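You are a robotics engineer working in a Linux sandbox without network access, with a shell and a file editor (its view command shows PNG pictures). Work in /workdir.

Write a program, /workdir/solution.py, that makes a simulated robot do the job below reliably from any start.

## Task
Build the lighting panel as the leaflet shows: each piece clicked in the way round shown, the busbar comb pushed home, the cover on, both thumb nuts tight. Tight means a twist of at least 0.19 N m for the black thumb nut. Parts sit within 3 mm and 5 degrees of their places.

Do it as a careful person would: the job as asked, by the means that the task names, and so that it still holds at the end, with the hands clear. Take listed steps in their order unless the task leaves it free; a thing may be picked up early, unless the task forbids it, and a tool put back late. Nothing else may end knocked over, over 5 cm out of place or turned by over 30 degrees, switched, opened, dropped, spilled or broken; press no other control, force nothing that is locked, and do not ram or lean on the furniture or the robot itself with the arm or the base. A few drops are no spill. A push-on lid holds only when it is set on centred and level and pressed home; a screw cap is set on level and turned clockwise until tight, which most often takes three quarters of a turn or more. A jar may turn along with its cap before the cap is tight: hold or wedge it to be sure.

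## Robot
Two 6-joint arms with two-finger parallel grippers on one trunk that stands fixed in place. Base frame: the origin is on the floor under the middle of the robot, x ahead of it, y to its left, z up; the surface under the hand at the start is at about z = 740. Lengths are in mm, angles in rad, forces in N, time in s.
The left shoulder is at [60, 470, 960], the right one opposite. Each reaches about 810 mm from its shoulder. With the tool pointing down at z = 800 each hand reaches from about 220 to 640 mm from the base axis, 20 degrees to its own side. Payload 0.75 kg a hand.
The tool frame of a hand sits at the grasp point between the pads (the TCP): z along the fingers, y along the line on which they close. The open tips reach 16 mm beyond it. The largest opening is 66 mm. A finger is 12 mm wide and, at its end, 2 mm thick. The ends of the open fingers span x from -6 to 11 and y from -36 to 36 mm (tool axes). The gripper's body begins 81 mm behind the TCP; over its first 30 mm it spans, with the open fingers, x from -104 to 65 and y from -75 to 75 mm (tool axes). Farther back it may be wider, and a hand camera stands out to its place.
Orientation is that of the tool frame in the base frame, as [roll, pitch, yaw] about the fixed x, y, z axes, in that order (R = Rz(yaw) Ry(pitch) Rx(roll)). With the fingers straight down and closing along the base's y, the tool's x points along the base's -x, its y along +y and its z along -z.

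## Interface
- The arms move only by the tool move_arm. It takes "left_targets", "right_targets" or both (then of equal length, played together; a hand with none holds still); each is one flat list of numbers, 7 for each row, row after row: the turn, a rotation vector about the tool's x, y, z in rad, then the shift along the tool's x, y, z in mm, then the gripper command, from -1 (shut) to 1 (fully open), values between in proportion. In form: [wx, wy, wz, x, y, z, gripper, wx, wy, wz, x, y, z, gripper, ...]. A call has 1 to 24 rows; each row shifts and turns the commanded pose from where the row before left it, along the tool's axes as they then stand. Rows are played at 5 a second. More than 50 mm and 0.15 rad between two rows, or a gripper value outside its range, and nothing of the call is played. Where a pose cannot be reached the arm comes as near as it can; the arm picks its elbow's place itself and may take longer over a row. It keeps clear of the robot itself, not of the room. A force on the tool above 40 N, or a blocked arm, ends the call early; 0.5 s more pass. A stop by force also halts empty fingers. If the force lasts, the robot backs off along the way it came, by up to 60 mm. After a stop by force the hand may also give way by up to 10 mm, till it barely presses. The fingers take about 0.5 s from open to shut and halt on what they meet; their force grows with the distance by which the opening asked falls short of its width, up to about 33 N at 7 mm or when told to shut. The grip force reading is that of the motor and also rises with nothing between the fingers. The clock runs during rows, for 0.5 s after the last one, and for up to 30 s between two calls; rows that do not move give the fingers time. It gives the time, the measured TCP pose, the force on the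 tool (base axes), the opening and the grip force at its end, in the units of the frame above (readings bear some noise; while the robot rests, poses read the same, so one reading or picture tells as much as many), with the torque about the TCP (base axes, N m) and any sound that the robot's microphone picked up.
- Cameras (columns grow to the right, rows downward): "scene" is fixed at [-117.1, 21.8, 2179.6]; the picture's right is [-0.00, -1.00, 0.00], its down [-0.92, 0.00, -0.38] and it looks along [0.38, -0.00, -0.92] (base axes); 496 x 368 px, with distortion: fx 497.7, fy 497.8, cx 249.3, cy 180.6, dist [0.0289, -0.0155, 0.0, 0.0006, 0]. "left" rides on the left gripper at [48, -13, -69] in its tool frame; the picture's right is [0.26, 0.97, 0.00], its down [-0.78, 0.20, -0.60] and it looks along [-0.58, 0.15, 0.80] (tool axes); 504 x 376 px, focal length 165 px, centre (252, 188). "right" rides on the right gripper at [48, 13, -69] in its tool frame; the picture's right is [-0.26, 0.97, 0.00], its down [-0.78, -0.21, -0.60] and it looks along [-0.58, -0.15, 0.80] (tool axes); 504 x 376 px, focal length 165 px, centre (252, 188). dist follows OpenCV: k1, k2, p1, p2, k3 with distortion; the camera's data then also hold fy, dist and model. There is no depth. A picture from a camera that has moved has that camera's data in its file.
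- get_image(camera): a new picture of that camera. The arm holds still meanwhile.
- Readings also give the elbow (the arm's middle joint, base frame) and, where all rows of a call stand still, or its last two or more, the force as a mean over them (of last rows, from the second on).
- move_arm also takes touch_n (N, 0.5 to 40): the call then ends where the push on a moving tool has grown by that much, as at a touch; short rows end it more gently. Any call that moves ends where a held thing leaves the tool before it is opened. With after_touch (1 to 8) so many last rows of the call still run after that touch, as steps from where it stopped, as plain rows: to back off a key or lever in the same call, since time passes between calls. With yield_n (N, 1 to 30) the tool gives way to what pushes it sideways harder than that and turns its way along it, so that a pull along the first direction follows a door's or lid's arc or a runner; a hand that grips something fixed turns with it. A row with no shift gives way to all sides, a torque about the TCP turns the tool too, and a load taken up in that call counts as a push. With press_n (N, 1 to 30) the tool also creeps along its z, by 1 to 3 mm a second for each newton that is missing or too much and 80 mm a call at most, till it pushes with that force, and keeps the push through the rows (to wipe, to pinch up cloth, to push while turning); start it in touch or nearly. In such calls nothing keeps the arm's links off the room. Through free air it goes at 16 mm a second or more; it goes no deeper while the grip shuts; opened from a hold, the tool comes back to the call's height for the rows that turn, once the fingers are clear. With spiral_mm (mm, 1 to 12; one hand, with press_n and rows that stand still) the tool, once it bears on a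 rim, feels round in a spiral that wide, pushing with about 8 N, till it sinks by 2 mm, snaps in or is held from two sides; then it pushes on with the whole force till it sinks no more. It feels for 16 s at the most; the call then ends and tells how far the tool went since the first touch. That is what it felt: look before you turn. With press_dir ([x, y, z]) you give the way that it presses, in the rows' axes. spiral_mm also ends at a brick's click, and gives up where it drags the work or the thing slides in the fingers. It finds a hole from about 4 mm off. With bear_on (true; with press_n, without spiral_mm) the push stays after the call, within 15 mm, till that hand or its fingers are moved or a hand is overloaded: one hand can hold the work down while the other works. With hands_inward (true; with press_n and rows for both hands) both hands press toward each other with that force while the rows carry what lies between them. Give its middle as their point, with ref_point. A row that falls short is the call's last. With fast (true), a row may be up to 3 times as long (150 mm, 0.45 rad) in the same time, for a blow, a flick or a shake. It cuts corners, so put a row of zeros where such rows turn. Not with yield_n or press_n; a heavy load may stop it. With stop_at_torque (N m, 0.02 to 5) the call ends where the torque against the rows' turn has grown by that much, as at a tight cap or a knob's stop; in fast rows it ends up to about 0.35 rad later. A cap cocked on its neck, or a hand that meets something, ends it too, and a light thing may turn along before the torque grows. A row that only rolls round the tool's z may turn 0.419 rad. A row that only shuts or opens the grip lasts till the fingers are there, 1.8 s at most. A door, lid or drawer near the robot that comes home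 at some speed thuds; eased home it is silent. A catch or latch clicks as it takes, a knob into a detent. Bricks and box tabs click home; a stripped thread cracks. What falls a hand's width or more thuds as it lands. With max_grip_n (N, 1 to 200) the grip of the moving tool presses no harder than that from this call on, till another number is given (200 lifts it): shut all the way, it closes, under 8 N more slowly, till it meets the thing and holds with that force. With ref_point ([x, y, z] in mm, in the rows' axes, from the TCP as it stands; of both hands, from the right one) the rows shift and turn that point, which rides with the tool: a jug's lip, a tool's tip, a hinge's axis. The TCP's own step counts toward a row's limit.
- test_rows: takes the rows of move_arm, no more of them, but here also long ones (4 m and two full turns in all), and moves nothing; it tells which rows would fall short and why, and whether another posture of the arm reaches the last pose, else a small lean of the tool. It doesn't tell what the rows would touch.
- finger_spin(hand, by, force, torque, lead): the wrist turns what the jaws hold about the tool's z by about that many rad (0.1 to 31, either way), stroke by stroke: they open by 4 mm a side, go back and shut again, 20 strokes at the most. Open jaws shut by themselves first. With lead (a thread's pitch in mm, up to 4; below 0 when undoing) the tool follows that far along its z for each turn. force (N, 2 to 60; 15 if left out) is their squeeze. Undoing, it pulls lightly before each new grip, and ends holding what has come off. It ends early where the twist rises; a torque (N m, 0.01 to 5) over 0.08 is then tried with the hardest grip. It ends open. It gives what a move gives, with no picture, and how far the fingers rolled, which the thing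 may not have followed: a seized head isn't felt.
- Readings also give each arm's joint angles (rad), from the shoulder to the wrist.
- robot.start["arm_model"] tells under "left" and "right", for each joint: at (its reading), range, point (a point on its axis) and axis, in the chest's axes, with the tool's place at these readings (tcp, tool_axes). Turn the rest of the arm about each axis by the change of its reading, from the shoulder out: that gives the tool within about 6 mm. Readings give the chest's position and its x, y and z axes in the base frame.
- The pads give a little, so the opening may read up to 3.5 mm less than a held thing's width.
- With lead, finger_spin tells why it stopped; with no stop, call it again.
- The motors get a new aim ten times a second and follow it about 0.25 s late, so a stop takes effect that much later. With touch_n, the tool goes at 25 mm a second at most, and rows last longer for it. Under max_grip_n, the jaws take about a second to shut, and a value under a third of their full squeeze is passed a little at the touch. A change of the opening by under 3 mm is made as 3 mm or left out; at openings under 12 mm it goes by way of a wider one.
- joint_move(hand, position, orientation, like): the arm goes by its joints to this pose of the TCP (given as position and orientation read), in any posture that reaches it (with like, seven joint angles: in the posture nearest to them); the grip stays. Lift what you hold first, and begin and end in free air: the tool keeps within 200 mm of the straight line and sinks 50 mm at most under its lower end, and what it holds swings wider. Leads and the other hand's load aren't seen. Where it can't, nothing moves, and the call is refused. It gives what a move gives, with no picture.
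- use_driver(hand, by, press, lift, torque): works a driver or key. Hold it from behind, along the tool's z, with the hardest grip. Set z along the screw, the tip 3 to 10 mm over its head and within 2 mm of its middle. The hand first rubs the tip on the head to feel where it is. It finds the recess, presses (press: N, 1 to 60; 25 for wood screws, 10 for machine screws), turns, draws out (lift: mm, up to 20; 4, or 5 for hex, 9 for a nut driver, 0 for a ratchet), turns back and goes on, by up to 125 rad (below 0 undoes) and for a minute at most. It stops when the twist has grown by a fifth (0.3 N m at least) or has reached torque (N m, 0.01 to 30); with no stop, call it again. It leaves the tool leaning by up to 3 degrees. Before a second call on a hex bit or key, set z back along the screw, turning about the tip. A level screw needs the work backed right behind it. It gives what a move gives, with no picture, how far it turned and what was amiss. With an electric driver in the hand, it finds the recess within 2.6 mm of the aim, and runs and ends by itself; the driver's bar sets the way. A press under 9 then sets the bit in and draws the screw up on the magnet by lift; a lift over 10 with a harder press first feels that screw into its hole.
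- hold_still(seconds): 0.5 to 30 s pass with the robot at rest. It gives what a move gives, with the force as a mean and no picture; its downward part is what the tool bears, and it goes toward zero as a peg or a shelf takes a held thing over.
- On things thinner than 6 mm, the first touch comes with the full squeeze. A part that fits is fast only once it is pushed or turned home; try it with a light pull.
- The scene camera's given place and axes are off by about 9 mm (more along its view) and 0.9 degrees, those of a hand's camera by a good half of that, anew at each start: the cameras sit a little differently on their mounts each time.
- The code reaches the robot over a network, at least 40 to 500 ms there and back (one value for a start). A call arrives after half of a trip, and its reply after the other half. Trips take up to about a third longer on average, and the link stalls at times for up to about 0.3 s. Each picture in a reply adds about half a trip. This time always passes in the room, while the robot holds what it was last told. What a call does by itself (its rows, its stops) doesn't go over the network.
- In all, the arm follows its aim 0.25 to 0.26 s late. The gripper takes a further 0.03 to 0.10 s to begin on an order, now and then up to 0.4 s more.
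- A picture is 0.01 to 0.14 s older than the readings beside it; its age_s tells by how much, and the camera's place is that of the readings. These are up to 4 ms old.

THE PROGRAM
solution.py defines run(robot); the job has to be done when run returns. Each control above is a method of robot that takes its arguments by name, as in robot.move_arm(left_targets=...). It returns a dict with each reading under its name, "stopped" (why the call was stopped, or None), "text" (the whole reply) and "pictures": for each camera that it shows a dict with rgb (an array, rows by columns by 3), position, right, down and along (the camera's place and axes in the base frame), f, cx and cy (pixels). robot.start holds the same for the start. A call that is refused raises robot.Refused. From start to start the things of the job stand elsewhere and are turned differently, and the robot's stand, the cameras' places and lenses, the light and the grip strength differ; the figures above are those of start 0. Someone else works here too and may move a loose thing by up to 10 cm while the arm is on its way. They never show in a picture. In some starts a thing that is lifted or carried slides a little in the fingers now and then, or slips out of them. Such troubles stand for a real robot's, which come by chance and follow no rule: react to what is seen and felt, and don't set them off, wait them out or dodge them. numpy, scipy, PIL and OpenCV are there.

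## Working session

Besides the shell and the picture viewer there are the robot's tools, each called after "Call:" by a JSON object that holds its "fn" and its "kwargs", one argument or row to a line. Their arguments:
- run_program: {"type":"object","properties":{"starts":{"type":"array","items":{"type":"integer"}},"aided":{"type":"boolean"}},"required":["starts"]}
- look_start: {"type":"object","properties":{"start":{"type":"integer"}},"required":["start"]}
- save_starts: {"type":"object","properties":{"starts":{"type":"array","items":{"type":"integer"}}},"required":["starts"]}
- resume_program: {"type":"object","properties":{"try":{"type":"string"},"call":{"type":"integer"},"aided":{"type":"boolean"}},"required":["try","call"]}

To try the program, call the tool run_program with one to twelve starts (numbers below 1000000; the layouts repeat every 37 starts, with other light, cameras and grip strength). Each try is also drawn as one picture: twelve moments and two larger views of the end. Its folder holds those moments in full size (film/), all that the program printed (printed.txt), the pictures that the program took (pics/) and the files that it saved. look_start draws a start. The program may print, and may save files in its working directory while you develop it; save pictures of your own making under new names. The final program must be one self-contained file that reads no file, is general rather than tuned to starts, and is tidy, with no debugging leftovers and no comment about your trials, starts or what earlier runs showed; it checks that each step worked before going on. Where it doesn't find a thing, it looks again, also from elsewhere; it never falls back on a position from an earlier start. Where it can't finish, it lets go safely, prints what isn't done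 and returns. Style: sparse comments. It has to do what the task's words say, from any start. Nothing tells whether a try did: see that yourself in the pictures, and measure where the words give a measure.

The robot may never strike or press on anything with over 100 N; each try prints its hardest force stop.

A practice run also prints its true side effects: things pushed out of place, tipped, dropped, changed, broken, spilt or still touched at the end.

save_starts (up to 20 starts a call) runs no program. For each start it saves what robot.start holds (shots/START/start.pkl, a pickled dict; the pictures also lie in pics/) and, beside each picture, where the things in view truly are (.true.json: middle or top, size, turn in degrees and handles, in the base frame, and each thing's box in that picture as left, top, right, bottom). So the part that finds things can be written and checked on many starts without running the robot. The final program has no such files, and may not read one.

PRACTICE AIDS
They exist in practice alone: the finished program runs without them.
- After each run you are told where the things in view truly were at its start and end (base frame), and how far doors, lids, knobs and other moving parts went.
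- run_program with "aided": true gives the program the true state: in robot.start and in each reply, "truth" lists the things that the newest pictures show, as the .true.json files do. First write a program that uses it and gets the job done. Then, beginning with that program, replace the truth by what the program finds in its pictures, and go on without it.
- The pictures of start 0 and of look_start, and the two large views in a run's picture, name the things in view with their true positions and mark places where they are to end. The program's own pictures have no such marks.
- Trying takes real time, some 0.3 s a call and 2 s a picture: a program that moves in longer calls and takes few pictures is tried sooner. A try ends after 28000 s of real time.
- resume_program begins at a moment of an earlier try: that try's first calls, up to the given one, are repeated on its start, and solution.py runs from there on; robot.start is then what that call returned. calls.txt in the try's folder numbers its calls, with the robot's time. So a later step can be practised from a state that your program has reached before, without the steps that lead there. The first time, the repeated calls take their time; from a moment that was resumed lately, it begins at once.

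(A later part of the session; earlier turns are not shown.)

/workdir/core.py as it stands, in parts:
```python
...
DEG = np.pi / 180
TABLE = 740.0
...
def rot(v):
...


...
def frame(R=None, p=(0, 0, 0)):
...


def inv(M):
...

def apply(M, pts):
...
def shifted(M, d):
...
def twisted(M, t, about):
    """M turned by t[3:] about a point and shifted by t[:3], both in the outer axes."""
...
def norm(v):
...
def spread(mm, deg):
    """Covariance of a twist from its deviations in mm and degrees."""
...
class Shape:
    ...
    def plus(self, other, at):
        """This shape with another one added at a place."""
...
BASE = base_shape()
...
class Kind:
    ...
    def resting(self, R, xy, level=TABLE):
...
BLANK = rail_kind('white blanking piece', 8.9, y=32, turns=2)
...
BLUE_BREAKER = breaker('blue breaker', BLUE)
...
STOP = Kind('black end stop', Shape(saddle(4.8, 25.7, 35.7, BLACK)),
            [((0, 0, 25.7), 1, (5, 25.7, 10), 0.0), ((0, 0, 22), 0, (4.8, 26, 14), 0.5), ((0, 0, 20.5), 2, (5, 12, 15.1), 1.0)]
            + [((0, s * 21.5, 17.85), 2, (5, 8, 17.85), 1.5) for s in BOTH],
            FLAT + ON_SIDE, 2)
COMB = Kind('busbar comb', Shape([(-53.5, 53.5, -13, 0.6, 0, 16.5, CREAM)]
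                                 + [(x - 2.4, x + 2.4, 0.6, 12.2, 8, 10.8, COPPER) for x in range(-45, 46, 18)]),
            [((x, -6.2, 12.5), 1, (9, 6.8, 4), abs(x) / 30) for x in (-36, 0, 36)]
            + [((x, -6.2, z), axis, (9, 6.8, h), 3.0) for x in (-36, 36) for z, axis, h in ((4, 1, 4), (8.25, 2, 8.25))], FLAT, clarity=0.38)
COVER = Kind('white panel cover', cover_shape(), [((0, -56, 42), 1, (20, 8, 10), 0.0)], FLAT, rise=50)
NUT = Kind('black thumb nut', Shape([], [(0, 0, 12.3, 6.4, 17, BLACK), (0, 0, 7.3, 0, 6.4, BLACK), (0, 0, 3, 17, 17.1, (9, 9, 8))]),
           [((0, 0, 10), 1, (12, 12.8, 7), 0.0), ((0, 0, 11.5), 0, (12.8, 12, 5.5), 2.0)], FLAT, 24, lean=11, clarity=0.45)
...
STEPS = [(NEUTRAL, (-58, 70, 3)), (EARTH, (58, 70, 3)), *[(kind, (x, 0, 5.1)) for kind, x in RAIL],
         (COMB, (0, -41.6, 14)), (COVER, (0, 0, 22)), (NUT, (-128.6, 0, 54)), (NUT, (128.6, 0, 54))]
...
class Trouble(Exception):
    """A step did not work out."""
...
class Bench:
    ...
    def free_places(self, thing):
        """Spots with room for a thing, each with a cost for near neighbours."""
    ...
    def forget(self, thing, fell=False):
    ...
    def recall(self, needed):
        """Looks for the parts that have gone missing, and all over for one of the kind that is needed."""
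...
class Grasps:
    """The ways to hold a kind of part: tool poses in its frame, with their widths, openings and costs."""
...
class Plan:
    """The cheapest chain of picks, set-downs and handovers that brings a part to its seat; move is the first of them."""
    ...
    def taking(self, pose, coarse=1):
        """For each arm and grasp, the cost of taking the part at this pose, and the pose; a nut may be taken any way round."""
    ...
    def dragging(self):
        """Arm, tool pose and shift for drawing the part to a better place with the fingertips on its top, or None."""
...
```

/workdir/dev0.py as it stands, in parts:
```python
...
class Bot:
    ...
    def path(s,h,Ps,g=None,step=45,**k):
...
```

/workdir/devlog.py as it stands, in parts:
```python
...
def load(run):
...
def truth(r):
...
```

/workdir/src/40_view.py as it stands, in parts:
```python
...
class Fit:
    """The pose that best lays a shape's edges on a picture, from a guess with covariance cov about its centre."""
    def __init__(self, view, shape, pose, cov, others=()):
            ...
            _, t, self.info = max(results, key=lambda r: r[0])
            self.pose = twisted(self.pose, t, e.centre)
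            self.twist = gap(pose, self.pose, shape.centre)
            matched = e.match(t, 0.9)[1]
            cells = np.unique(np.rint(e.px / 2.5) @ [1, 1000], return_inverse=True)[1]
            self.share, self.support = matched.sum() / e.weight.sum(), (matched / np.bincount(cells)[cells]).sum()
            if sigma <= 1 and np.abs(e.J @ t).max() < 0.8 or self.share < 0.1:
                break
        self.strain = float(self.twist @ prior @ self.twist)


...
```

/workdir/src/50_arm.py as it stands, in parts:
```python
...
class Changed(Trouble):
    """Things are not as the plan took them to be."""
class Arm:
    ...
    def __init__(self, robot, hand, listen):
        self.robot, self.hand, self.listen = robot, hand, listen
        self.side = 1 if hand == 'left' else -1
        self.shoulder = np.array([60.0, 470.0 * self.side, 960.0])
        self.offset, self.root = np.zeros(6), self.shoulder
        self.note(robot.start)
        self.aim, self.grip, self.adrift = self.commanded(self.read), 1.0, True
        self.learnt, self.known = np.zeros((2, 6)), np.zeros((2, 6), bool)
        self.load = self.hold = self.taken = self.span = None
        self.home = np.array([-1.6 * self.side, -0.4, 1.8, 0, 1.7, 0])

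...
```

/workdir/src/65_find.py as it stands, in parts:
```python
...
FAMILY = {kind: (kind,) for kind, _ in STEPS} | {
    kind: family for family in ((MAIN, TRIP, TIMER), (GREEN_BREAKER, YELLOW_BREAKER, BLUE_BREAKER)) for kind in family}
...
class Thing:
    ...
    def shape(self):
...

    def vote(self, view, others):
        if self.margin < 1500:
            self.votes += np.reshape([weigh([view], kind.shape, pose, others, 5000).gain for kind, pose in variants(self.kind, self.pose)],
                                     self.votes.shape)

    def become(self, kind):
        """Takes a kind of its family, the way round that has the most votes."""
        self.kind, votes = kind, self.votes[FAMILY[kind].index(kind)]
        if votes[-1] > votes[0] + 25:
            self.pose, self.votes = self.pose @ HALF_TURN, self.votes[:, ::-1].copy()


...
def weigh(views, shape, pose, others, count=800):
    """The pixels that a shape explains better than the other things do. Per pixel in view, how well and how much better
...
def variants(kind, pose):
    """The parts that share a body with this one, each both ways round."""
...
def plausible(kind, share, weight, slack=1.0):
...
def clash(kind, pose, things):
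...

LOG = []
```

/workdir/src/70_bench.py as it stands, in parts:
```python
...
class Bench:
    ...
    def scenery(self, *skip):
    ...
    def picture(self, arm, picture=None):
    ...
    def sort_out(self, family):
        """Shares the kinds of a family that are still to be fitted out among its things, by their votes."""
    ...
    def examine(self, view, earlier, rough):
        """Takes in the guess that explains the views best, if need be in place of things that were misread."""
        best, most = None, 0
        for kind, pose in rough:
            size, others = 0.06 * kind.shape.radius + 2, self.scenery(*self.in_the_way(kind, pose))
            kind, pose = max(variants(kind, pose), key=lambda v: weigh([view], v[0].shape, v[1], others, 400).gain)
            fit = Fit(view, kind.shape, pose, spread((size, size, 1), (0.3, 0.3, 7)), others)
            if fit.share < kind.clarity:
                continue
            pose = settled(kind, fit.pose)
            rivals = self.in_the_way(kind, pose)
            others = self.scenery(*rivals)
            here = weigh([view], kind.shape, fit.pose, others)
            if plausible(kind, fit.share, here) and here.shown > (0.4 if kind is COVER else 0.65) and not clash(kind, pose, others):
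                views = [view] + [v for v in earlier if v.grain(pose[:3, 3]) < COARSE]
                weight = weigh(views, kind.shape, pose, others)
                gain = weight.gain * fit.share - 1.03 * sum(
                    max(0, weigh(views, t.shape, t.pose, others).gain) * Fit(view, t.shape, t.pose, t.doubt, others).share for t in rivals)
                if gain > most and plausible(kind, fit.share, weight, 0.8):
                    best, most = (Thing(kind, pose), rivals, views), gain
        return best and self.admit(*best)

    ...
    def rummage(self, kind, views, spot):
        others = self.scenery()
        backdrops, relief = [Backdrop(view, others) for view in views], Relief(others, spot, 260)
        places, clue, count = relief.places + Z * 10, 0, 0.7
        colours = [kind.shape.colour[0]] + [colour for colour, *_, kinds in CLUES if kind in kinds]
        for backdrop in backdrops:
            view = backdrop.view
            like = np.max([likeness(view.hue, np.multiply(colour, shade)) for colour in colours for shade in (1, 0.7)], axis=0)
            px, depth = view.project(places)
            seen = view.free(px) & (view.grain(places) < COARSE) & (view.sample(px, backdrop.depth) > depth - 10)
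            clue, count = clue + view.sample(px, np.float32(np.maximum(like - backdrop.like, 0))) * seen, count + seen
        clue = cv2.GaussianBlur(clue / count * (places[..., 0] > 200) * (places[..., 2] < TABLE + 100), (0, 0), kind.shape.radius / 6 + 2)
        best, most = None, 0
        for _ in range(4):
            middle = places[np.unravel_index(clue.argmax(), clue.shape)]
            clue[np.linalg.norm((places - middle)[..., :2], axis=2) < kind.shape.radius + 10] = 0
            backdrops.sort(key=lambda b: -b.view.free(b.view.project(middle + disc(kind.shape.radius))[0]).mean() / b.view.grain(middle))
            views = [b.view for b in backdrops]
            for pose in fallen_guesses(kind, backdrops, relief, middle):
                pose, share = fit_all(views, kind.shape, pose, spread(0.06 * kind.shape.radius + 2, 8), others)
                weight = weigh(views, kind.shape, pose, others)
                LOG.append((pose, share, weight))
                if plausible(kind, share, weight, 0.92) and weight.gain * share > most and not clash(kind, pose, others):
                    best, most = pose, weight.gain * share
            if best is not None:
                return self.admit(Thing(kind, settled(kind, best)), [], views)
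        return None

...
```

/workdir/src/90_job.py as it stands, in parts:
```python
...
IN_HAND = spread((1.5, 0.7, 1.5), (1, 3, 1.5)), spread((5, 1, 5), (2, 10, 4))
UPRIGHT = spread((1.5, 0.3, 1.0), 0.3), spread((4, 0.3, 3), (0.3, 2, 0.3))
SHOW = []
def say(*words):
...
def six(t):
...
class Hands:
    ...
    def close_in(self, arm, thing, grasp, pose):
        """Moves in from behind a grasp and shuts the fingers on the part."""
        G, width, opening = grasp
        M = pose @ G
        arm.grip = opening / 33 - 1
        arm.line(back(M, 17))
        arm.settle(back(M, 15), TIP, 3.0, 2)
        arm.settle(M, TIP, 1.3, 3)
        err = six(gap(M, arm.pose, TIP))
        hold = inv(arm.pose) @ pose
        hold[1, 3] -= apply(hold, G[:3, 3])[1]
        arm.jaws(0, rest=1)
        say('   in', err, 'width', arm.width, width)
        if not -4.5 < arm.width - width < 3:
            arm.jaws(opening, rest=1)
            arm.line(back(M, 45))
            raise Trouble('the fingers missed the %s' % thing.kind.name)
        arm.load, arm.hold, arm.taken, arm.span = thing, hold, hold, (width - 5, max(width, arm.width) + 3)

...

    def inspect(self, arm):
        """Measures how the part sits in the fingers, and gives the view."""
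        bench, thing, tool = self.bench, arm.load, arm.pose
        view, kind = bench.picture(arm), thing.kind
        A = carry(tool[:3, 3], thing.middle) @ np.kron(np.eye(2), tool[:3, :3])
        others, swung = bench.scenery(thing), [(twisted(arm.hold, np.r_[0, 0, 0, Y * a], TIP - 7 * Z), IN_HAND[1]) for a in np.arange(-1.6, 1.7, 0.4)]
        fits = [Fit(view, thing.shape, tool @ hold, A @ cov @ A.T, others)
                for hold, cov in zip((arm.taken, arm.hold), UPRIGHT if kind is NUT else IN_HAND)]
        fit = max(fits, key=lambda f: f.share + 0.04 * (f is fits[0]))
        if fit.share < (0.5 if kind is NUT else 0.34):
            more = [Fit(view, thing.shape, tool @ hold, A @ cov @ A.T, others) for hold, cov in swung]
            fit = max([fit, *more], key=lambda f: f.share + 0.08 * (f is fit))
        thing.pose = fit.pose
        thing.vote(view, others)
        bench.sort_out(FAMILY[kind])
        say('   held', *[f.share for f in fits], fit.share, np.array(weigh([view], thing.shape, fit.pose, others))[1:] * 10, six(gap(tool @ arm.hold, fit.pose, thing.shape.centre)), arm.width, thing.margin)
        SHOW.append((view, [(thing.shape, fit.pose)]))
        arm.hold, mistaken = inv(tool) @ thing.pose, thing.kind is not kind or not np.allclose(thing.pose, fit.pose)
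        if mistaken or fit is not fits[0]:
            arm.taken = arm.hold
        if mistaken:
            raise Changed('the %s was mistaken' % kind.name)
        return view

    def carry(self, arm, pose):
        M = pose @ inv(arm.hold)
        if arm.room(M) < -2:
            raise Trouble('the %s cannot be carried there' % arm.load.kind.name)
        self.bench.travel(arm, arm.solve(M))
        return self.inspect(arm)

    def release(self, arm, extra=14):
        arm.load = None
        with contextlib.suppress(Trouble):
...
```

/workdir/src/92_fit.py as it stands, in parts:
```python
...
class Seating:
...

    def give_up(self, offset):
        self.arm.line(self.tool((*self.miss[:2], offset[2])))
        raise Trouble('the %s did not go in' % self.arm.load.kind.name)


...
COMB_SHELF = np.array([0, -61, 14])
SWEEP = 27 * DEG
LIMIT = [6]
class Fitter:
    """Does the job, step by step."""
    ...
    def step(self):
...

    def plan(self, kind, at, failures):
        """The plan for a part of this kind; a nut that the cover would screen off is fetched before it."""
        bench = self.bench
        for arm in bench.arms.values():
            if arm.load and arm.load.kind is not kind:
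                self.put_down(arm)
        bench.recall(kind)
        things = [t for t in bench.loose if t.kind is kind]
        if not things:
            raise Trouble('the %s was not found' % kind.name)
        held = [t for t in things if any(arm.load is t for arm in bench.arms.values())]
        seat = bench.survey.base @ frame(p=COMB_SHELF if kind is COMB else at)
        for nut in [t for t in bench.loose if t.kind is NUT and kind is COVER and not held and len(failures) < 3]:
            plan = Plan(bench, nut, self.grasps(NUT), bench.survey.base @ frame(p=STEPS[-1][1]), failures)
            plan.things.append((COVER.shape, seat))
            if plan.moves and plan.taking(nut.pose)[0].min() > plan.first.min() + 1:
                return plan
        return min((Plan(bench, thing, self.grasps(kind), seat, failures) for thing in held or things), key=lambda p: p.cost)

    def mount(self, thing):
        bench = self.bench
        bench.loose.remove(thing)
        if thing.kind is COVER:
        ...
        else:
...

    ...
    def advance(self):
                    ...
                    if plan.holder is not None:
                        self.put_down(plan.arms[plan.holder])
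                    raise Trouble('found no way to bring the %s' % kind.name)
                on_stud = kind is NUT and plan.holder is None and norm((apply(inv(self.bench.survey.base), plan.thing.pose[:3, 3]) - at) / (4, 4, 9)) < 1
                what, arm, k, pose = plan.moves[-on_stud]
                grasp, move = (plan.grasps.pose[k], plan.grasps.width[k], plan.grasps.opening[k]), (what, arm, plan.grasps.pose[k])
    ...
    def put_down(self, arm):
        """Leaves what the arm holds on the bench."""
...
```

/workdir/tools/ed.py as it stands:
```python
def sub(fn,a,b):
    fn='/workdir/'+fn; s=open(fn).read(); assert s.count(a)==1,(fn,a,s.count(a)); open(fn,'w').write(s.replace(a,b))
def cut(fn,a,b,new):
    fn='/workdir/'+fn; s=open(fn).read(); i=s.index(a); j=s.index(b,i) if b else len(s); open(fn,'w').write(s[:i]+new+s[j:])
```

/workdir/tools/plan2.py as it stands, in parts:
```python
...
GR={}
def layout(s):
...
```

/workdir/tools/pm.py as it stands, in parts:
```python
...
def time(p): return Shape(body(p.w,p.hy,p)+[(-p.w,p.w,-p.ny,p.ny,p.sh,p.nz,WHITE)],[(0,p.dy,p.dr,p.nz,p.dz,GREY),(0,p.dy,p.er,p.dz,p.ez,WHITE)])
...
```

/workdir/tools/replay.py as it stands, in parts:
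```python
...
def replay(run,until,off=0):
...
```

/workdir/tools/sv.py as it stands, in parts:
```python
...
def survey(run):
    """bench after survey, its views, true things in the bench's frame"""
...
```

```bash
cd /workdir && rm /tmp/held_046_start{4,16,18}.pkl && python - <<'E'
import sys; sys.path.insert(0,'tools')
from ed import *
sub('src/40_view.py',"        self.strain = float(self.twist @ prior @ self.twist)\n","")
sub('src/70_bench.py',"""                LOG.append((pose, share, weight))
                if plausible(kind, share, weight, 0.92) and weight.gain * share > most and not clash(kind, pose, others):
""","""                possible = apply(pose, pts)[:, 2].min() > TABLE - 5.5 and not clash(kind, pose, others)
                if possible and plausible(kind, share, weight, 0.92) and weight.gain * share > most:
""")
sub('src/70_bench.py',"""        best, most = None, 0
        for _ in range(4):
            middle =""","""        best, most, pts = None, 0, kind.skin
        for _ in range(4):
            middle =""")
sub('src/70_bench.py',"apply(pose, pts)[:, 2].min() > TABLE - 5.5","apply(pose, kind.skin)[:, 2].min() > TABLE - 5.5")
sub('src/70_bench.py',"best, most, pts = None, 0, kind.skin","best, most = None, 0")
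sub('src/65_find.py',"""



LOG = []
""","")
cut('src/65_find.py',"    def vote(self, view, others):","    def become(",'''    def vote(self, view, others, close=False):
        """Adds the evidence of a view's colours, and of its edges if it is a close one."""
        if self.margin < (np.inf if close else 1500):
            votes = [weigh([view], kind.shape, pose, others, 5000).gain
                     + (25 * Fit(view, kind.shape, pose, spread(0.5, 0.5), others).support if close else 0)
                     for kind, pose in variants(self.kind, self.pose)]
            self.votes += np.reshape(votes, self.votes.shape)

''')
cut('src/90_job.py',"    def inspect(self, arm):","    def carry(",'''    def inspect(self, arm):
        """Measures how the part sits in the fingers, where it may have slid or swung, and gives the view."""
        bench, thing, tool = self.bench, arm.load, arm.pose
        view, kind, others = bench.picture(arm), thing.kind, bench.scenery(thing)
        A = carry(tool[:3, 3], thing.middle) @ np.kron(np.eye(2), tool[:3, :3])

        def fitted(hold, cov):
            return Fit(view, thing.shape, tool @ hold, A @ cov @ A.T, others)

        def evidence(fit):
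            return fit.share * fit.support * weigh([view], thing.shape, fit.pose, others).agreement

        fits = list(map(fitted, (arm.taken, arm.hold), UPRIGHT if kind is NUT else IN_HAND))
        fit = max(fits, key=lambda f: f.share + 0.04 * (f is fits[0]))
        if fit.share < 0.55:
            moves = [np.r_[-slide * tool[2, :3] * [1, 0, 1], Y * swing] for slide in (0, 10, 20) for swing in np.arange(-1.6, 1.7, 0.4)]
            other = max((fitted(twisted(arm.hold, move, TIP - 7 * Z), IN_HAND[1]) for move in moves), key=evidence)
            say('   wide', evidence(fit), evidence(other))
            fit = other if evidence(other) > 1.6 * max(map(evidence, fits)) else fit
        change = gap(thing.pose, fit.pose, thing.shape.centre)
        thing.pose = fit.pose
        thing.vote(view, others, True)
        bench.sort_out(FAMILY[kind])
        say('   held', *[f.share for f in fits], fit.share, six(change), arm.width, thing.margin)
        SHOW.append((view, [(thing.shape, fit.pose)]))
        arm.hold, mistaken = inv(tool) @ thing.pose, thing.kind is not kind or not np.allclose(thing.pose, fit.pose)
        if mistaken or fit is not fits[0]:
            arm.taken = arm.hold
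        if mistaken or norm(change[:3]) > 9 or norm(change[3:]) > 7 * DEG:
            raise Changed('the %s is not held as was thought' % kind.name)
        return view

''')
sub('src/90_job.py',"arm.load, arm.hold, arm.taken, arm.span = thing, hold, hold, (width - 5, max(width, arm.width) + 3)",
"arm.load, arm.hold, arm.taken, arm.misfit = thing, hold, hold, False\n        arm.span = width - 5, max(width, arm.width) + 3")
sub('src/50_arm.py',"self.load = self.hold = self.taken = self.span = None","self.load = self.hold = self.taken = self.span = self.misfit = None")
sub('src/92_fit.py',"""    def give_up(self, offset):
""","""    def give_up(self, offset):
        self.arm.misfit = True
""")
E
sed -n '/^def skin/,/^$/p' src/20_shape.py; grep -n "def plus" -A8 src/20_shape.py; cat src/60_sight.py | sed -n 60,103p
```

```text
def skin(shape, pitch):
    """Points over a shape's surface."""
    pts = []
    for lo, hi, is_round in zip(shape.lo, shape.hi, shape.round):
        u = np.array(list(itertools.product(*[np.linspace(0, 1, 2 + int(d / pitch) + is_round) for d in hi - lo])))
        u = u[((u == 0) | (u == 1)).any(1)] - 0.5
        if is_round:
            u[:, :2] /= np.maximum(2 * np.linalg.norm(u[:, :2], axis=1), 1)[:, None]
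        if hi[2] - lo[2] > 0.5:
            pts.append(lo + (u + 0.5) * (hi - lo))
    return np.concatenate(pts)

32:    def plus(self, other, at):
33-        """This shape with another one added at a place."""
34-        x, y, z = at
35-        return Shape(self.boxes + [(*np.add(b[:6], (x, x, y, y, z, z)), b[6]) for b in other.boxes],
36-                     self.cylinders + [(*np.add(c[:5], (x, y, 0, z, z)), c[5]) for c in other.cylinders])
37-
38-    def segments(self, eye):
39-        """Its edges, with the outlines that the cylinders show to this eye."""
40-        lines = [self.lines]
        return J @ self.cov @ J.T + self.play(view)

    def add(self, view, fit):
        noise = np.linalg.inv(fit.info / 4 + np.linalg.inv(spread(100, 30))) + self.play(view)
        self.sightings.append(((view.hand, view.angles, inv(view.pose) @ fit.pose), np.linalg.inv(noise)))
        for again in range(4):
            H = np.diag(self.SIGMA ** -2)
            g = H @ (self.x - self.start)
            for sighting, W in self.sightings:
                r, J = self.slope(*sighting)
                W = W / (1 + (r @ W @ r / 40 if again > 1 else 0))
                H, g = H + J.T @ W @ J, g + J.T @ W @ r
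            self.cov = np.linalg.inv(H)
            self.x = self.x - self.cov @ g
        for k, hand in enumerate(HANDS):
            arm = self.arms[hand]
            arm.offset, arm.root = self.x[9 * k:9 * k + 6], arm.shoulder + self.x[9 * k + 6:9 * k + 9]


def find_base(view):
    """The dark tray on the bench."""
    rgb, seen, places = plan_view(view, TABLE + 10)
    dark = (rgb[..., 0] < 140) & (rgb[..., 0] < 1.15 * rgb[..., 2] + 5) & seen & (places[..., 0] > 260)
    score = 2.2 * cv2.blur(dark.astype(np.float32), (95, 65)) - cv2.blur(dark.astype(np.float32), (125, 95))
    middle = places.reshape(-1, 2)[(score * (places[..., 0] < 700)).argmax()]
    guesses = sweep(view, BASE, [upright(*middle, a * DEG) for a in range(-130, -49, 4)], 40)
    fits = [Fit(view, BASE, pose, spread((6, 6, 15), (2, 2, 2.5))) for _, pose in guesses]
    return max((f for f in fits if f.share > 0.35 and f.support > 150), key=lambda f: f.support, default=None)


def attitudes(tilts=(0, 15, 30, 45), yaws=12):
    """Tool orientations that point more or less down."""
    leans = [rot(tilt * DEG * np.array([np.cos(a), np.sin(a), 0])) for tilt in tilts for a in np.arange(8 if tilt else 1) * np.pi / 4]
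    return np.array([lean @ rot(Z * 2 * np.pi * k / yaws) @ DOWN for lean in leans for k in range(yaws)])


def viewpoints(mount, target, distance, Rs, rise=0.5):
    """Tool poses from which the camera shows the target clear of the fingers."""
    M = np.tile(np.eye(4), (len(Rs), 1, 1))
    M[:, :3, :3] = Rs
    M[:, :3, 3] = target - Rs @ apply(mount, distance * unit([0, -rise, 1]))
    return M
```

```bash
cd /workdir && python - <<'E'
import sys; sys.path.insert(0,'tools')
from ed import *
sub('src/60_sight.py',"f.support > 150","f.support > 120")
cut('src/92_fit.py',"    def plan(self, kind, at, failures):","    def mount(",'''    def plan(self, kind, at, failures):
        """The plan for a part of this kind; a nut that the panel would screen off is fetched before it is built up."""
        bench, base = self.bench, self.bench.survey.base
        for arm in bench.arms.values():
            if arm.load and (arm.load.kind is not kind or arm.misfit):
                self.put_down(arm)
        bench.recall(kind)
        things = [t for t in bench.loose if t.kind is kind]
        if not things:
            raise Trouble('the %s was not found' % kind.name)
        held = [t for t in things if any(arm.load is t for arm in bench.arms.values())]
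        behind = [t for t in bench.loose if t.kind is NUT and norm((apply(inv(base), t.middle) - (0, 200, 0)) / (260, 150, 100)) < 1]
        for nut in behind if kind is not NUT and not held and len(failures) < 3 else ():
            plan = Plan(bench, nut, self.grasps(NUT), base @ frame(p=STEPS[-1][1]), failures)
            plan.things.append((BUILT, base))
            if plan.moves and plan.taking(nut.pose)[0].min() > plan.first.min() + 1:
                return plan
        seat = base @ frame(p=COMB_SHELF if kind is COMB else at)
        return min((Plan(bench, thing, self.grasps(kind), seat, failures) for thing in held or things), key=lambda p: p.cost)

''')
sub('src/92_fit.py',"SWEEP = 27 * DEG","BUILT = functools.reduce(lambda shape, step: shape.plus(step[0].shape, step[1]), STEPS[2:-2], BASE)\nSWEEP = 27 * DEG")
sub('src/92_fit.py',"""                        self.put_down(plan.arms[plan.holder])
                    raise""","""                        self.put_down(plan.arms[plan.holder])
                    else:
                        self.bench.forget(plan.thing, True)
                    raise""")
E
./build.sh; cat > tools/plan7.py <<'E'
from plan2 import *
import plan2
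def job(s):
    b=layout(s); out=[]; t0=time.time(); F=Fitter.__new__(Fitter); F.bench=b
    F.grasps=lambda k: GR.get(k) or GR.setdefault(k,Grasps(k,b.arms.values()))
    for i,(kind,at) in enumerate(STEPS):
        for _ in range(8):
            p=F.plan(kind,at,[]); th=p.thing
            if th.kind is not kind:
                out.append('%d:early%.1f'%(i,p.first.min())); th.pose=NUT.resting(np.eye(3),b.free_places(th)[0][0]); continue
            topples=th.pose[2,2]>0.9 and th.kind in (NUT,BLANK,STOP,*FAMILY[BLUE_BREAKER])
            if (not p.moves or p.first.min()>3.5 and not topples) and (d:=p.dragging()):
                out.append('%d:drag%s%.1f'%(i,'T'*int(topples),p.first.min())); th.pose=shifted(th.pose,d[2]); continue
            break
        if not p.moves: out.append('%d:NONE(%d%d)'%(i,np.isfinite(p.first.min()),np.isfinite(p.seated.min())))
        elif p.first.min()>3.5 or p.cost>13.5: out.append('%d:hard%.1f/%.1f'%(i,p.first.min(),p.cost))
        b.loose.remove(th); b.fitted.append(kind)
        if kind is COVER: b.lid=frame(p=at)
        else: b.panel=b.panel.plus(kind.shape,at)
    print(s,b.survey.x[18:20].round().astype(int),' '.join(out),'%.0fs'%(time.time()-t0),flush=True)
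if __name__=='__main__':
    with Pool(2) as p: p.map(job,list(map(int,sys.argv[1:])) or range(37),1)
E
cd tools; export OMP_NUM_THREADS=1 OPENBLAS_NUM_THREADS=1; time python plan7.py 2>&1 | tail -45
```

```text
1 [425 125]  14s
0 [475  75]  14s
3 [425 125] 1:draginf 9:draginf 6s
2 [425 125] 0:draginf 8s
4 [425  75]  7s
5 [475  75] 10:draginf 8s
6 [425 125]  6s
7 [425  25] 0:draginf 4s
8 [475  75] 9:draginf 6s
10 [475  75] 2:draginf 2:hard0.3/13.9 6s
9 [425  25]  17s
12 [425 175] 1:draginf 2:hard0.3/13.8 6s
13 [475  75]  5s
14 [375 -25]  14s
15 [425 125]  4s
11 [425 225]  37s
16 [425 -75] 11:draginf 7s
17 [425 125]  6s
18 [475  75] 11:draginf 5s
19 [425  75] 0:early1.2 6s
20 [425  25]  5s
21 [425 125] 0:early1.1 8s
23 [425 225] 2:draginf 7s
24 [425 125]  5s
25 [425 125] 2:draginf 5s
26 [425  75] 1:draginf 5s
27 [425 125] 9:draginf 11s
22 [ 425 -175] 0:draginf 12:hard2.2/17.5 43s
29 [475 175] 0:early2.5 0:draginf 13:draginf 9s
30 [425  75]  7s
31 [425 175]  6s
28 [425 175]  35s
32 [375  75]  28s
33 [425 125] 2:hard2.0/16.2 26s
34 [425 125] 0:draginf 21s
35 [425 125] 10:draginf 17s
36 [375 -25] 1:draginf 15s
real	3m46.856s
user	7m13.134s
sys	0m2.706s
```

```bash
cd /workdir && rm -f /tmp/held_0*.pkl
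cat > tools/verify.py <<'E'
from replay import *
import re
def check(run):
    c=load(run); last={}; stops=[]; snd=collections.Counter()
    for i,(nm,k,r) in enumerate(c):
        seen=collections.defaultdict(list)
        for t in truth(r): seen[t['name']].append(t)
        for n,ts in seen.items(): last.setdefault(n,[]).extend(ts)
        for w in re.findall(r'heard: ([^\n]*)',r.get('text','')): snd[w[:14]]+=1
        if r.get('stopped') and 'force' in r['stopped']: stops.append(i)
    base=[v for n,v in last.items() if 'base' in n][0][-1]; B=frame(rot(Z*-np.pi/2),np.r_[base['centre'][:2],TABLE]); out=[]
    for kind,at in STEPS:
        want=np.array(at)+kind.shape.centre; best=None
        for t in reversed(last.get(kind.name,[])):
            e=apply(inv(B),t['centre'])-want
            if norm(e[:2])<(8.9 if len([1 for k,_ in STEPS if k is kind])>1 else 1e9): best=(e,t); break
        if not best: out.append(kind.name+' never'); continue
        e,t=best; n=len(kind.turns); dy=0 if kind is NUT else (t['yaw']+90+180/n)%(360/n)-180/n
        if norm(e)>2.0 or abs(dy)>2 or t['tilt']>2: out.append('%s %s yaw %d tilt %d'%(kind.name,e.round(1),dy,t['tilt']))
    print(run,len(c)-1,'calls %.0fs'%[r['time_s'] for _,_,r in c if 'time_s' in r][-1],dict(snd),'stops',stops,out)
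if __name__=='__main__':
    for a in sys.argv[1:]:
        for d in sorted(glob.glob('/workdir/runs/'+a+'*')): check(os.path.basename(d))
E
cd tools; python verify.py 046_start4 046_start16 046_start18 046_start21; cd ..; cp tools/driver.py solution.py
```

```text
Traceback (most recent call last):
  File "/workdir/tools/verify.py", line 23, in <module>
    for d in sorted(glob.glob('/workdir/runs/'+a+'*')): check(os.path.basename(d))
                                                        ~~~~~^^^^^^^^^^^^^^^^^^^^^
  File "/workdir/tools/verify.py", line 11, in check
    base=[v for n,v in last.items() if 'base' in n][0][-1]; B=frame(rot(Z*-np.pi/2),np.r_[base['centre'][:2],TABLE]); out=[]
         ~~~~~~~~~~~~~~~~~~~~~~~~~~~~~~~~~~~~~~~~~~^^^
IndexError: list index out of range
```

Call:
{"fn": "run_program", "kwargs": {
  "starts": [5,29,8,11,12,13,14,15],
  "aided": true
}}

```text
start 5: the program ran to its end; ended at 2588 s after 1493 calls; force stops 0; side effects: none; picture: runs/047_start5/film.png
truly, at the start (base frame, mm): busbar comb middle [286.0, 46.0, 748.0], turned 94.0 degrees; white panel cover middle [409.0, 384.0, 766.0], turned 74.0 degrees; blue neutral bar middle [636.0, 127.0, 748.0], turned -173.0 degrees; green earth bar middle [628.0, 359.0, 748.0], turned 23.0 degrees; red main switch middle [363.0, -398.0, 758.0], turned -105.0 degrees; black earth leakage trip middle [338.0, -97.0, 758.0], turned -31.0 degrees; green breaker middle [504.0, -318.0, 778.0], turned -53.0 degrees; green breaker middle [486.0, -171.0, 778.0], turned -75.0 degrees; yellow breaker middle [340.0, -259.0, 778.0], turned -76.0 degrees; blue breaker middle [356.0, -199.0, 778.0], turned -88.0 degrees; blue breaker middle [536.0, -254.0, 778.0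], turned -101.0 degrees; grey time switch middle [606.0, -166.0, 758.0], turned -61.0 degrees; white blanking piece middle [339.0, 35.0, 749.0], turned 84.0 degrees; black end stop middle [584.0, -450.0, 745.0], turned -54.0 degrees; black thumb nut middle [632.0, -279.0, 748.0], turned 162.0 degrees; black thumb nut middle [686.0, -257.0, 748.0], turned -164.0 degrees
truly, at the end (base frame, mm): white panel cover middle [475.0, 76.0, 790.0], turned -90.0 degrees; red main switch middle [475.0, 165.0, 784.0], turned -90.0 degrees; black earth leakage trip middle [475.0, 129.0, 784.0], turned -90.0 degrees; green breaker middle [475.0, 102.0, 784.0], turned -90.0 degrees; green breaker middle [475.0, 84.0, 784.0], turned -90.0 degrees; yellow breaker middle [475.0, 66.0, 784.0], turned -90.0 degrees; blue breaker middle [475.0, 30.0, 784.0], turned -90.0 degrees; blue breaker middle [475.0, 48.0, 783.0], turned -90.0 degrees; grey time switch middle [475.0, 3.0, 782.0], turned -90.0 degrees; white blanking piece middle [475.0, -24.0, 779.0], turned -90.0 degrees; black thumb nut middle [475.0, 204.0, 802.0], turned 78.0 degrees; black thumb nut middle [475.0, -54.0, 802.0], turned -151.0 degrees
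624: the black end stop is not held as was thought.
626: the black end stop is not held as was thought.
step 16 call 1493 cpu 115 wall 1474 MB 463

start 29: the program ran to its end; ended at 737 s after 296 calls; force stops 0; side effects: lb earth is still touched; picture: runs/047_start29/film.png
truly, at the start (base frame, mm): busbar comb middle [400.0, 408.0, 748.0], turned 134.0 degrees; white panel cover middle [649.0, 611.0, 766.0], turned 110.0 degrees; blue neutral bar middle [638.0, 186.0, 748.0], turned 86.0 degrees; green earth bar middle [633.0, 362.0, 748.0], turned -76.0 degrees; red main switch middle [477.0, -264.0, 758.0], turned -105.0 degrees; black earth leakage trip middle [324.0, 29.0, 758.0], turned 9.0 degrees; green breaker middle [351.0, -156.0, 778.0], turned -89.0 degrees; green breaker middle [477.0, -77.0, 778.0], turned -84.0 degrees; yellow breaker middle [330.0, -239.0, 778.0], turned -96.0 degrees; blue breaker middle [436.0, -15.0, 778.0], turned -84.0 degrees; blue breaker middle [516.0, -154.0, 778.0], turned -93.0 degrees; grey time switch middle [646.0, -151.0, 758.0], turned 104.0 degrees; white blanking piece middle [667.0, -261.0, 749.0], turned -22.0 degrees; black end stop middle [596.0, -35.0, 745.0], turned 57.0 degrees; black thumb nut middle [649.0, 48.0, 748.0], turned 39.0 degrees; black thumb nut middle [496.0, -360.0, 748.0], turned 0.0 degrees
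truly, at the end (base frame, mm): busbar comb middle [400.0, 408.0, 748.0], turned 134.0 degrees; white panel cover middle [649.0, 611.0, 766.0], turned 110.0 degrees; blue neutral bar middle [545.0, 233.0, 756.0], turned 90.0 degrees; green earth bar middle [365.0, 4.0, 932.0], turned -103.0 degrees; red main switch middle [477.0, -264.0, 758.0], turned -105.0 degrees; black earth leakage trip middle [324.0, 29.0, 758.0], turned 9.0 degrees; green breaker middle [351.0, -156.0, 778.0], turned -89.0 degrees; green breaker middle [477.0, -77.0, 778.0], turned -84.0 degrees; yellow breaker middle [330.0, -239.0, 778.0], turned -96.0 degrees; blue breaker middle [436.0, -15.0, 778.0], turned -84.0 degrees; blue breaker middle [516.0, -154.0, 778.0], turned -93.0 degrees; grey time switch middle [646.0, -151.0, 758.0], turned 104.0 degrees; white blanking piece middle [667.0, -261.0, 749.0], turned -22.0 degrees; black end stop middle [596.0, -35.0, 745.0], turned 57.0 degrees; black thumb nut middle [344.0, 285.0, 748.0], turned -126.0 degrees; black thumb nut middle [496.0, -360.0, 748.0], turned 0.0 degrees
232: the green earth bar is not held as was thought.
245: the fingers missed the green earth bar.
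258: the fingers missed the green earth bar.
270: the fingers missed the green earth bar.
283: the fingers missed the green earth bar.
296: the fingers missed the green earth bar.
FAILED  recent call last):
. File "solution.py", line 13, in run
.   F.advance(); save(F.bench,'_%d'%F.step); nv=dump_views(nv)
.   ~~~~~~~~~^^
. File "/workdir/core.py", line 2429, in advance
.   raise Trouble('the %s could not be fitted' % kind.name)
core.Trouble: the green earth bar could not be fitted

step 1 call 296 cpu 77 wall 478 MB 464

start 8: the program ran to its end; ended at 2765 s after 1342 calls; force stops 0; side effects: none; picture: runs/047_start8/film.png
truly, at the start (base frame, mm): busbar comb middle [339.0, 221.0, 748.0], turned 64.0 degrees; white panel cover middle [432.0, 444.0, 766.0], turned 92.0 degrees; blue neutral bar middle [596.0, 541.0, 748.0], turned 68.0 degrees; green earth bar middle [650.0, 384.0, 748.0], turned -121.0 degrees; red main switch middle [500.0, -371.0, 758.0], turned -66.0 degrees; black earth leakage trip middle [343.0, -98.0, 758.0], turned 106.0 degrees; green breaker middle [483.0, -181.0, 778.0], turned -71.0 degrees; green breaker middle [476.0, -127.0, 778.0], turned -78.0 degrees; yellow breaker middle [353.0, -270.0, 778.0], turned -120.0 degrees; blue breaker middle [383.0, -208.0, 778.0], turned -91.0 degrees; blue breaker middle [521.0, -244.0, 778.0], turned -106.0 degrees; grey time switch middle [627.0, -79.0, 758.0], turned -62.0 degrees; white blanking piece middle [298.0, 98.0, 749.0], turned -179.0 degrees; black end stop middle [668.0, -253.0, 745.0], turned -34.0 degrees; black thumb nut middle [623.0, -319.0, 748.0], turned -9.0 degrees; black thumb nut middle [622.0, -381.0, 748.0], turned 113.0 degrees
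truly, at the end (base frame, mm): white panel cover middle [475.0, 74.0, 790.0], turned -90.0 degrees; red main switch middle [475.0, 165.0, 784.0], turned -90.0 degrees; black earth leakage trip middle [475.0, 129.0, 784.0], turned -90.0 degrees; green breaker middle [475.0, 84.0, 784.0], turned -90.0 degrees; green breaker middle [475.0, 102.0, 784.0], turned -90.0 degrees; yellow breaker middle [475.0, 66.0, 784.0], turned -90.0 degrees; blue breaker middle [475.0, 30.0, 784.0], turned -90.0 degrees; blue breaker middle [475.0, 48.0, 784.0], turned -90.0 degrees; grey time switch middle [475.0, 3.0, 782.0], turned -90.0 degrees; white blanking piece middle [475.0, -24.0, 779.0], turned -90.0 degrees; black end stop middle [475.0, -38.0, 763.0], turned 90.0 degrees; black thumb nut middle [475.0, -54.0, 802.0], turned 22.0 degrees; black thumb nut middle [475.0, 204.0, 802.0], turned 5.0 degrees
990: the right arm was stopped: stopped in row 7 (right hand): the held thing left the tool; the commanded pose is now the measured one.
1007: the black thumb nut slipped.
step 16 call 1342 cpu 112 wall 1521 MB 527

start 11: the program ran to its end; ended at 2609 s after 1318 calls; force stops 0; side effects: none; picture: runs/047_start11/film.png
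truly, at the start (base frame, mm): busbar comb middle [285.0, 262.0, 748.0], turned 80.0 degrees; white panel cover middle [433.0, 582.0, 766.0], turned 87.0 degrees; blue neutral bar middle [628.0, 658.0, 748.0], turned 82.0 degrees; green earth bar middle [659.0, 437.0, 748.0], turned 177.0 degrees; red main switch middle [350.0, -250.0, 758.0], turned -107.0 degrees; black earth leakage trip middle [248.0, 72.0, 758.0], turned -165.0 degrees; green breaker middle [424.0, -152.0, 778.0], turned -100.0 degrees; green breaker middle [423.0, 26.0, 778.0], turned -76.0 degrees; yellow breaker middle [325.0, -125.0, 778.0], turned -84.0 degrees; blue breaker middle [294.0, -63.0, 778.0], turned -79.0 degrees; blue breaker middle [556.0, -87.0, 778.0], turned -66.0 degrees; grey time switch middle [586.0, 22.0, 758.0], turned 22.0 degrees; white blanking piece middle [581.0, -187.0, 749.0], turned 172.0 degrees; black end stop middle [541.0, 147.0, 745.0], turned 0.0 degrees; black thumb nut middle [438.0, -223.0, 748.0], turned -136.0 degrees; black thumb nut middle [607.0, 109.0, 748.0], turned -157.0 degrees
truly, at the end (base frame, mm): white panel cover middle [424.0, 226.0, 790.0], turned -90.0 degrees; red main switch middle [425.0, 315.0, 784.0], turned -90.0 degrees; black earth leakage trip middle [425.0, 279.0, 784.0], turned -90.0 degrees; green breaker middle [425.0, 234.0, 784.0], turned -90.0 degrees; green breaker middle [425.0, 252.0, 784.0], turned -90.0 degrees; yellow breaker middle [425.0, 216.0, 784.0], turned -90.0 degrees; blue breaker middle [425.0, 198.0, 784.0], turned -90.0 degrees; blue breaker middle [425.0, 180.0, 784.0], turned -90.0 degrees; grey time switch middle [425.0, 153.0, 782.0], turned -90.0 degrees; white blanking piece middle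 [425.0, 126.0, 779.0], turned -90.0 degrees; black thumb nut middle [425.0, 354.0, 802.0], turned 89.0 degrees; black thumb nut middle [425.0, 96.0, 802.0], turned 78.0 degrees
100: the green earth bar is not as it was.
397: the grey time switch is not as it was.
437: the grey time switch slipped.
step 16 call 1318 cpu 174 wall 1610 MB 466

start 12: the program ran to its end; ended at 2346 s after 1307 calls; force stops 0; side effects: none; picture: runs/047_start12/film.png
truly, at the start (base frame, mm): busbar comb middle [317.0, -20.0, 748.0], turned -67.0 degrees; white panel cover middle [412.0, 503.0, 766.0], turned 64.0 degrees; blue neutral bar middle [584.0, 250.0, 748.0], turned 144.0 degrees; green earth bar middle [722.0, 526.0, 748.0], turned 105.0 degrees; red main switch middle [282.0, -273.0, 758.0], turned -90.0 degrees; black earth leakage trip middle [576.0, -75.0, 758.0], turned -110.0 degrees; green breaker middle [338.0, -166.0, 778.0], turned -86.0 degrees; green breaker middle [430.0, -41.0, 778.0], turned -119.0 degrees; yellow breaker middle [320.0, -210.0, 778.0], turned -94.0 degrees; blue breaker middle [415.0, -111.0, 778.0], turned -85.0 degrees; blue breaker middle [541.0, -172.0, 778.0], turned -123.0 degrees; grey time switch middle [694.0, -184.0, 758.0], turned 97.0 degrees; white blanking piece middle [398.0, -316.0, 749.0], turned 63.0 degrees; black end stop middle [616.0, 90.0, 745.0], turned -147.0 degrees; black thumb nut middle [548.0, -314.0, 748.0], turned -74.0 degrees; black thumb nut middle [247.0, -91.0, 748.0], turned 21.0 degrees
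truly, at the end (base frame, mm): white panel cover middle [425.0, 176.0, 790.0], turned -90.0 degrees; red main switch middle [425.0, 265.0, 784.0], turned -90.0 degrees; black earth leakage trip middle [425.0, 229.0, 784.0], turned -90.0 degrees; green breaker middle [425.0, 184.0, 784.0], turned -90.0 degrees; green breaker middle [425.0, 202.0, 784.0], turned -90.0 degrees; yellow breaker middle [425.0, 166.0, 784.0], turned -90.0 degrees; blue breaker middle [425.0, 148.0, 784.0], turned -90.0 degrees; blue breaker middle [425.0, 130.0, 784.0], turned -90.0 degrees; grey time switch middle [425.0, 103.0, 782.0], turned -90.0 degrees; white blanking piece middle [425.0, 76.0, 779.0], turned -90.0 degrees; black thumb nut middle [425.0, 46.0, 802.0], turned -104.0 degrees; black thumb nut middle [425.0, 304.0, 802.0], turned -62.0 degrees
278: the fingers missed the black earth leakage trip.
281: the black earth leakage trip is not held as was thought.
593: the busbar comb is not as it was.
step 16 call 1307 cpu 103 wall 1371 MB 466

start 13: the program ran to its end; ended at 2584 s after 1229 calls; force stops 0; side effects: none; picture: runs/047_start13/film.png
truly, at the start (base frame, mm): busbar comb middle [304.0, 46.0, 748.0], turned 22.0 degrees; white panel cover middle [439.0, 395.0, 766.0], turned -101.0 degrees; blue neutral bar middle [637.0, 154.0, 748.0], turned -77.0 degrees; green earth bar middle [633.0, 320.0, 748.0], turned -26.0 degrees; red main switch middle [623.0, -89.0, 758.0], turned 83.0 degrees; black earth leakage trip middle [365.0, -125.0, 758.0], turned -54.0 degrees; green breaker middle [375.0, -266.0, 778.0], turned -80.0 degrees; green breaker middle [477.0, -163.0, 778.0], turned -93.0 degrees; yellow breaker middle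 [347.0, -307.0, 778.0], turned -92.0 degrees; blue breaker middle [400.0, -202.0, 778.0], turned -87.0 degrees; blue breaker middle [485.0, -295.0, 778.0], turned -80.0 degrees; grey time switch middle [593.0, -197.0, 758.0], turned -92.0 degrees; white blanking piece middle [721.0, -305.0, 749.0], turned -44.0 degrees; black end stop middle [406.0, -432.0, 745.0], turned 14.0 degrees; black thumb nut middle [421.0, -352.0, 748.0], turned -33.0 degrees; black thumb nut middle [513.0, -247.0, 748.0], turned 111.0 degrees
truly, at the end (base frame, mm): white panel cover middle [476.0, 74.0, 790.0], turned -90.0 degrees; red main switch middle [475.0, 165.0, 784.0], turned -90.0 degrees; black earth leakage trip middle [475.0, 129.0, 784.0], turned -90.0 degrees; green breaker middle [475.0, 84.0, 784.0], turned -90.0 degrees; green breaker middle [475.0, 102.0, 784.0], turned -90.0 degrees; yellow breaker middle [475.0, 66.0, 784.0], turned -90.0 degrees; blue breaker middle [475.0, 30.0, 784.0], turned -90.0 degrees; blue breaker middle [475.0, 48.0, 784.0], turned -90.0 degrees; grey time switch middle [475.0, 3.0, 782.0], turned -90.0 degrees; white blanking piece middle [475.0, -24.0, 779.0], turned 90.0 degrees; black thumb nut middle [475.0, -54.0, 803.0], turned 140.0 degrees; black thumb nut middle [475.0, 204.0, 802.0], turned -22.0 degrees; leaflet middle [825.0, 143.0, 873.0], turned -86.0 degrees
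409: the yellow breaker slipped.
554: the white blanking piece slipped.
761: the black thumb nut is not as it was.
1092: the right arm was stopped: stopped in row 7 (right hand): the held thing left the tool; the commanded pose is now the measured one.
1112: the black thumb nut is not held as was thought.
1173: the nut did not get tight.
1188: the nut did not get tight.
1214: the nut did not get tight.
1229: the nut did not get tight.
FAILED  recent call last):
. File "solution.py", line 13, in run
.   F.advance(); save(F.bench,'_%d'%F.step); nv=dump_views(nv)
.   ~~~~~~~~~^^
. File "/workdir/core.py", line 2429, in advance
.   raise Trouble('the %s could not be fitted' % kind.name)
core.Trouble: the black thumb nut could not be fitted

step 15 call 1229 cpu 264 wall 1543 MB 452

start 14: the program ran to its end; ended at 1421 s after 607 calls; force stops 0; side effects: none; picture: runs/047_start14/film.png
truly, at the start (base frame, mm): busbar comb middle [244.0, 21.0, 748.0], turned 73.0 degrees; white panel cover middle [328.0, 284.0, 766.0], turned -92.0 degrees; blue neutral bar middle [554.0, 246.0, 748.0], turned 148.0 degrees; green earth bar middle [501.0, 384.0, 748.0], turned 22.0 degrees; red main switch middle [373.0, -514.0, 758.0], turned -5.0 degrees; black earth leakage trip middle [385.0, -289.0, 758.0], turned -88.0 degrees; green breaker middle [246.0, -363.0, 778.0], turned -79.0 degrees; green breaker middle [439.0, -222.0, 778.0], turned -88.0 degrees; yellow breaker middle [352.0, -410.0, 778.0], turned -97.0 degrees; blue breaker middle [244.0, -286.0, 778.0], turned -74.0 degrees; blue breaker middle [400.0, -354.0, 778.0], turned -95.0 degrees; grey time switch middle [517.0, -120.0, 758.0], turned -130.0 degrees; white blanking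 piece middle [607.0, -290.0, 749.0], turned -79.0 degrees; black end stop middle [633.0, -370.0, 745.0], turned -123.0 degrees; black thumb nut middle [544.0, -369.0, 748.0], turned -50.0 degrees; black thumb nut middle [468.0, -296.0, 748.0], turned 42.0 degrees
truly, at the end (base frame, mm): busbar comb middle [288.0, -90.0, 765.0], turned -88.0 degrees; white panel cover middle [328.0, 284.0, 766.0], turned -92.0 degrees; blue neutral bar middle [445.0, 33.0, 756.0], turned 90.0 degrees; green earth bar middle [445.0, -83.0, 756.0], turned 90.0 degrees; red main switch middle [375.0, 65.0, 784.0], turned -90.0 degrees; black earth leakage trip middle [375.0, 29.0, 784.0], turned -90.0 degrees; green breaker middle [375.0, -16.0, 784.0], turned -90.0 degrees; green breaker middle [375.0, 2.0, 784.0], turned -90.0 degrees; yellow breaker middle [375.0, -34.0, 784.0], turned -90.0 degrees; blue breaker middle [375.0, -70.0, 784.0], turned -90.0 degrees; blue breaker middle [375.0, -52.0, 784.0], turned -90.0 degrees; grey time switch middle [375.0, -97.0, 782.0], turned -90.0 degrees; white blanking piece middle [375.0, -124.0, 779.0], turned -90.0 degrees; black end stop middle [375.0, -138.0, 763.0], turned -90.0 degrees; black thumb nut middle [544.0, -369.0, 748.0], turned -50.0 degrees; black thumb nut middle [468.0, -296.0, 748.0], turned 42.0 degrees
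497: the left arm was stopped: stopped in row 5 (left hand): the arm was blocked (hand on something outside); the commanded pose is now the measured one.
502: the busbar comb is not as it was.
527: the fingers missed the busbar comb.
572: the fingers missed the busbar comb.
590: the fingers missed the busbar comb.
607: the fingers missed the busbar comb.
FAILED most recent call last):
. File "solution.py", line 13, in run
.   F.advance(); save(F.bench,'_%d'%F.step); nv=dump_views(nv)
.   ~~~~~~~~~^^
. File "/workdir/core.py", line 2429, in advance
.   raise Trouble('the %s could not be fitted' % kind.name)
core.Trouble: the busbar comb could not be fitted

step 12 call 607 cpu 167 wall 898 MB 557

start 15: the program ran to its end; ended at 2308 s after 1179 calls; force stops 0; side effects: none; picture: runs/047_start15/film.png
truly, at the start (base frame, mm): busbar comb middle [585.0, 195.0, 748.0], turned -104.0 degrees; white panel cover middle [411.0, 465.0, 766.0], turned 90.0 degrees; blue neutral bar middle [638.0, 504.0, 748.0], turned -161.0 degrees; green earth bar middle [574.0, 341.0, 748.0], turned -59.0 degrees; red main switch middle [453.0, -151.0, 758.0], turned -70.0 degrees; black earth leakage trip middle [263.0, 110.0, 758.0], turned -93.0 degrees; green breaker middle [341.0, -208.0, 778.0], turned -72.0 degrees; green breaker middle [375.0, -55.0, 778.0], turned -93.0 degrees; yellow breaker middle [321.0, -264.0, 778.0], turned -91.0 degrees; blue breaker middle [308.0, -128.0, 778.0], turned -80.0 degrees; blue breaker middle [476.0, -74.0, 778.0], turned -102.0 degrees; grey time switch middle [586.0, -318.0, 758.0], turned -138.0 degrees; white blanking piece middle [582.0, -57.0, 749.0], turned -89.0 degrees; black end stop middle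 [460.0, -268.0, 745.0], turned -98.0 degrees; black thumb nut middle [449.0, -361.0, 748.0], turned -120.0 degrees; black thumb nut middle [334.0, -338.0, 748.0], turned 111.0 degrees
truly, at the end (base frame, mm): white panel cover middle [425.0, 125.0, 790.0], turned -90.0 degrees; red main switch middle [425.0, 215.0, 784.0], turned -90.0 degrees; black earth leakage trip middle [425.0, 179.0, 784.0], turned -90.0 degrees; green breaker middle [425.0, 134.0, 784.0], turned -90.0 degrees; green breaker middle [425.0, 152.0, 784.0], turned -90.0 degrees; yellow breaker middle [425.0, 116.0, 784.0], turned -90.0 degrees; blue breaker middle [425.0, 98.0, 784.0], turned -90.0 degrees; blue breaker middle [425.0, 80.0, 784.0], turned -90.0 degrees; grey time switch middle [425.0, 53.0, 782.0], turned -90.0 degrees; white blanking piece middle [425.0, 26.0, 779.0], turned -89.0 degrees; black thumb nut middle [425.0, 254.0, 802.0], turned 33.0 degrees; black thumb nut middle [425.0, -4.0, 802.0], turned 9.0 degrees
step 16 call 1179 cpu 87 wall 1296 MB 466
```

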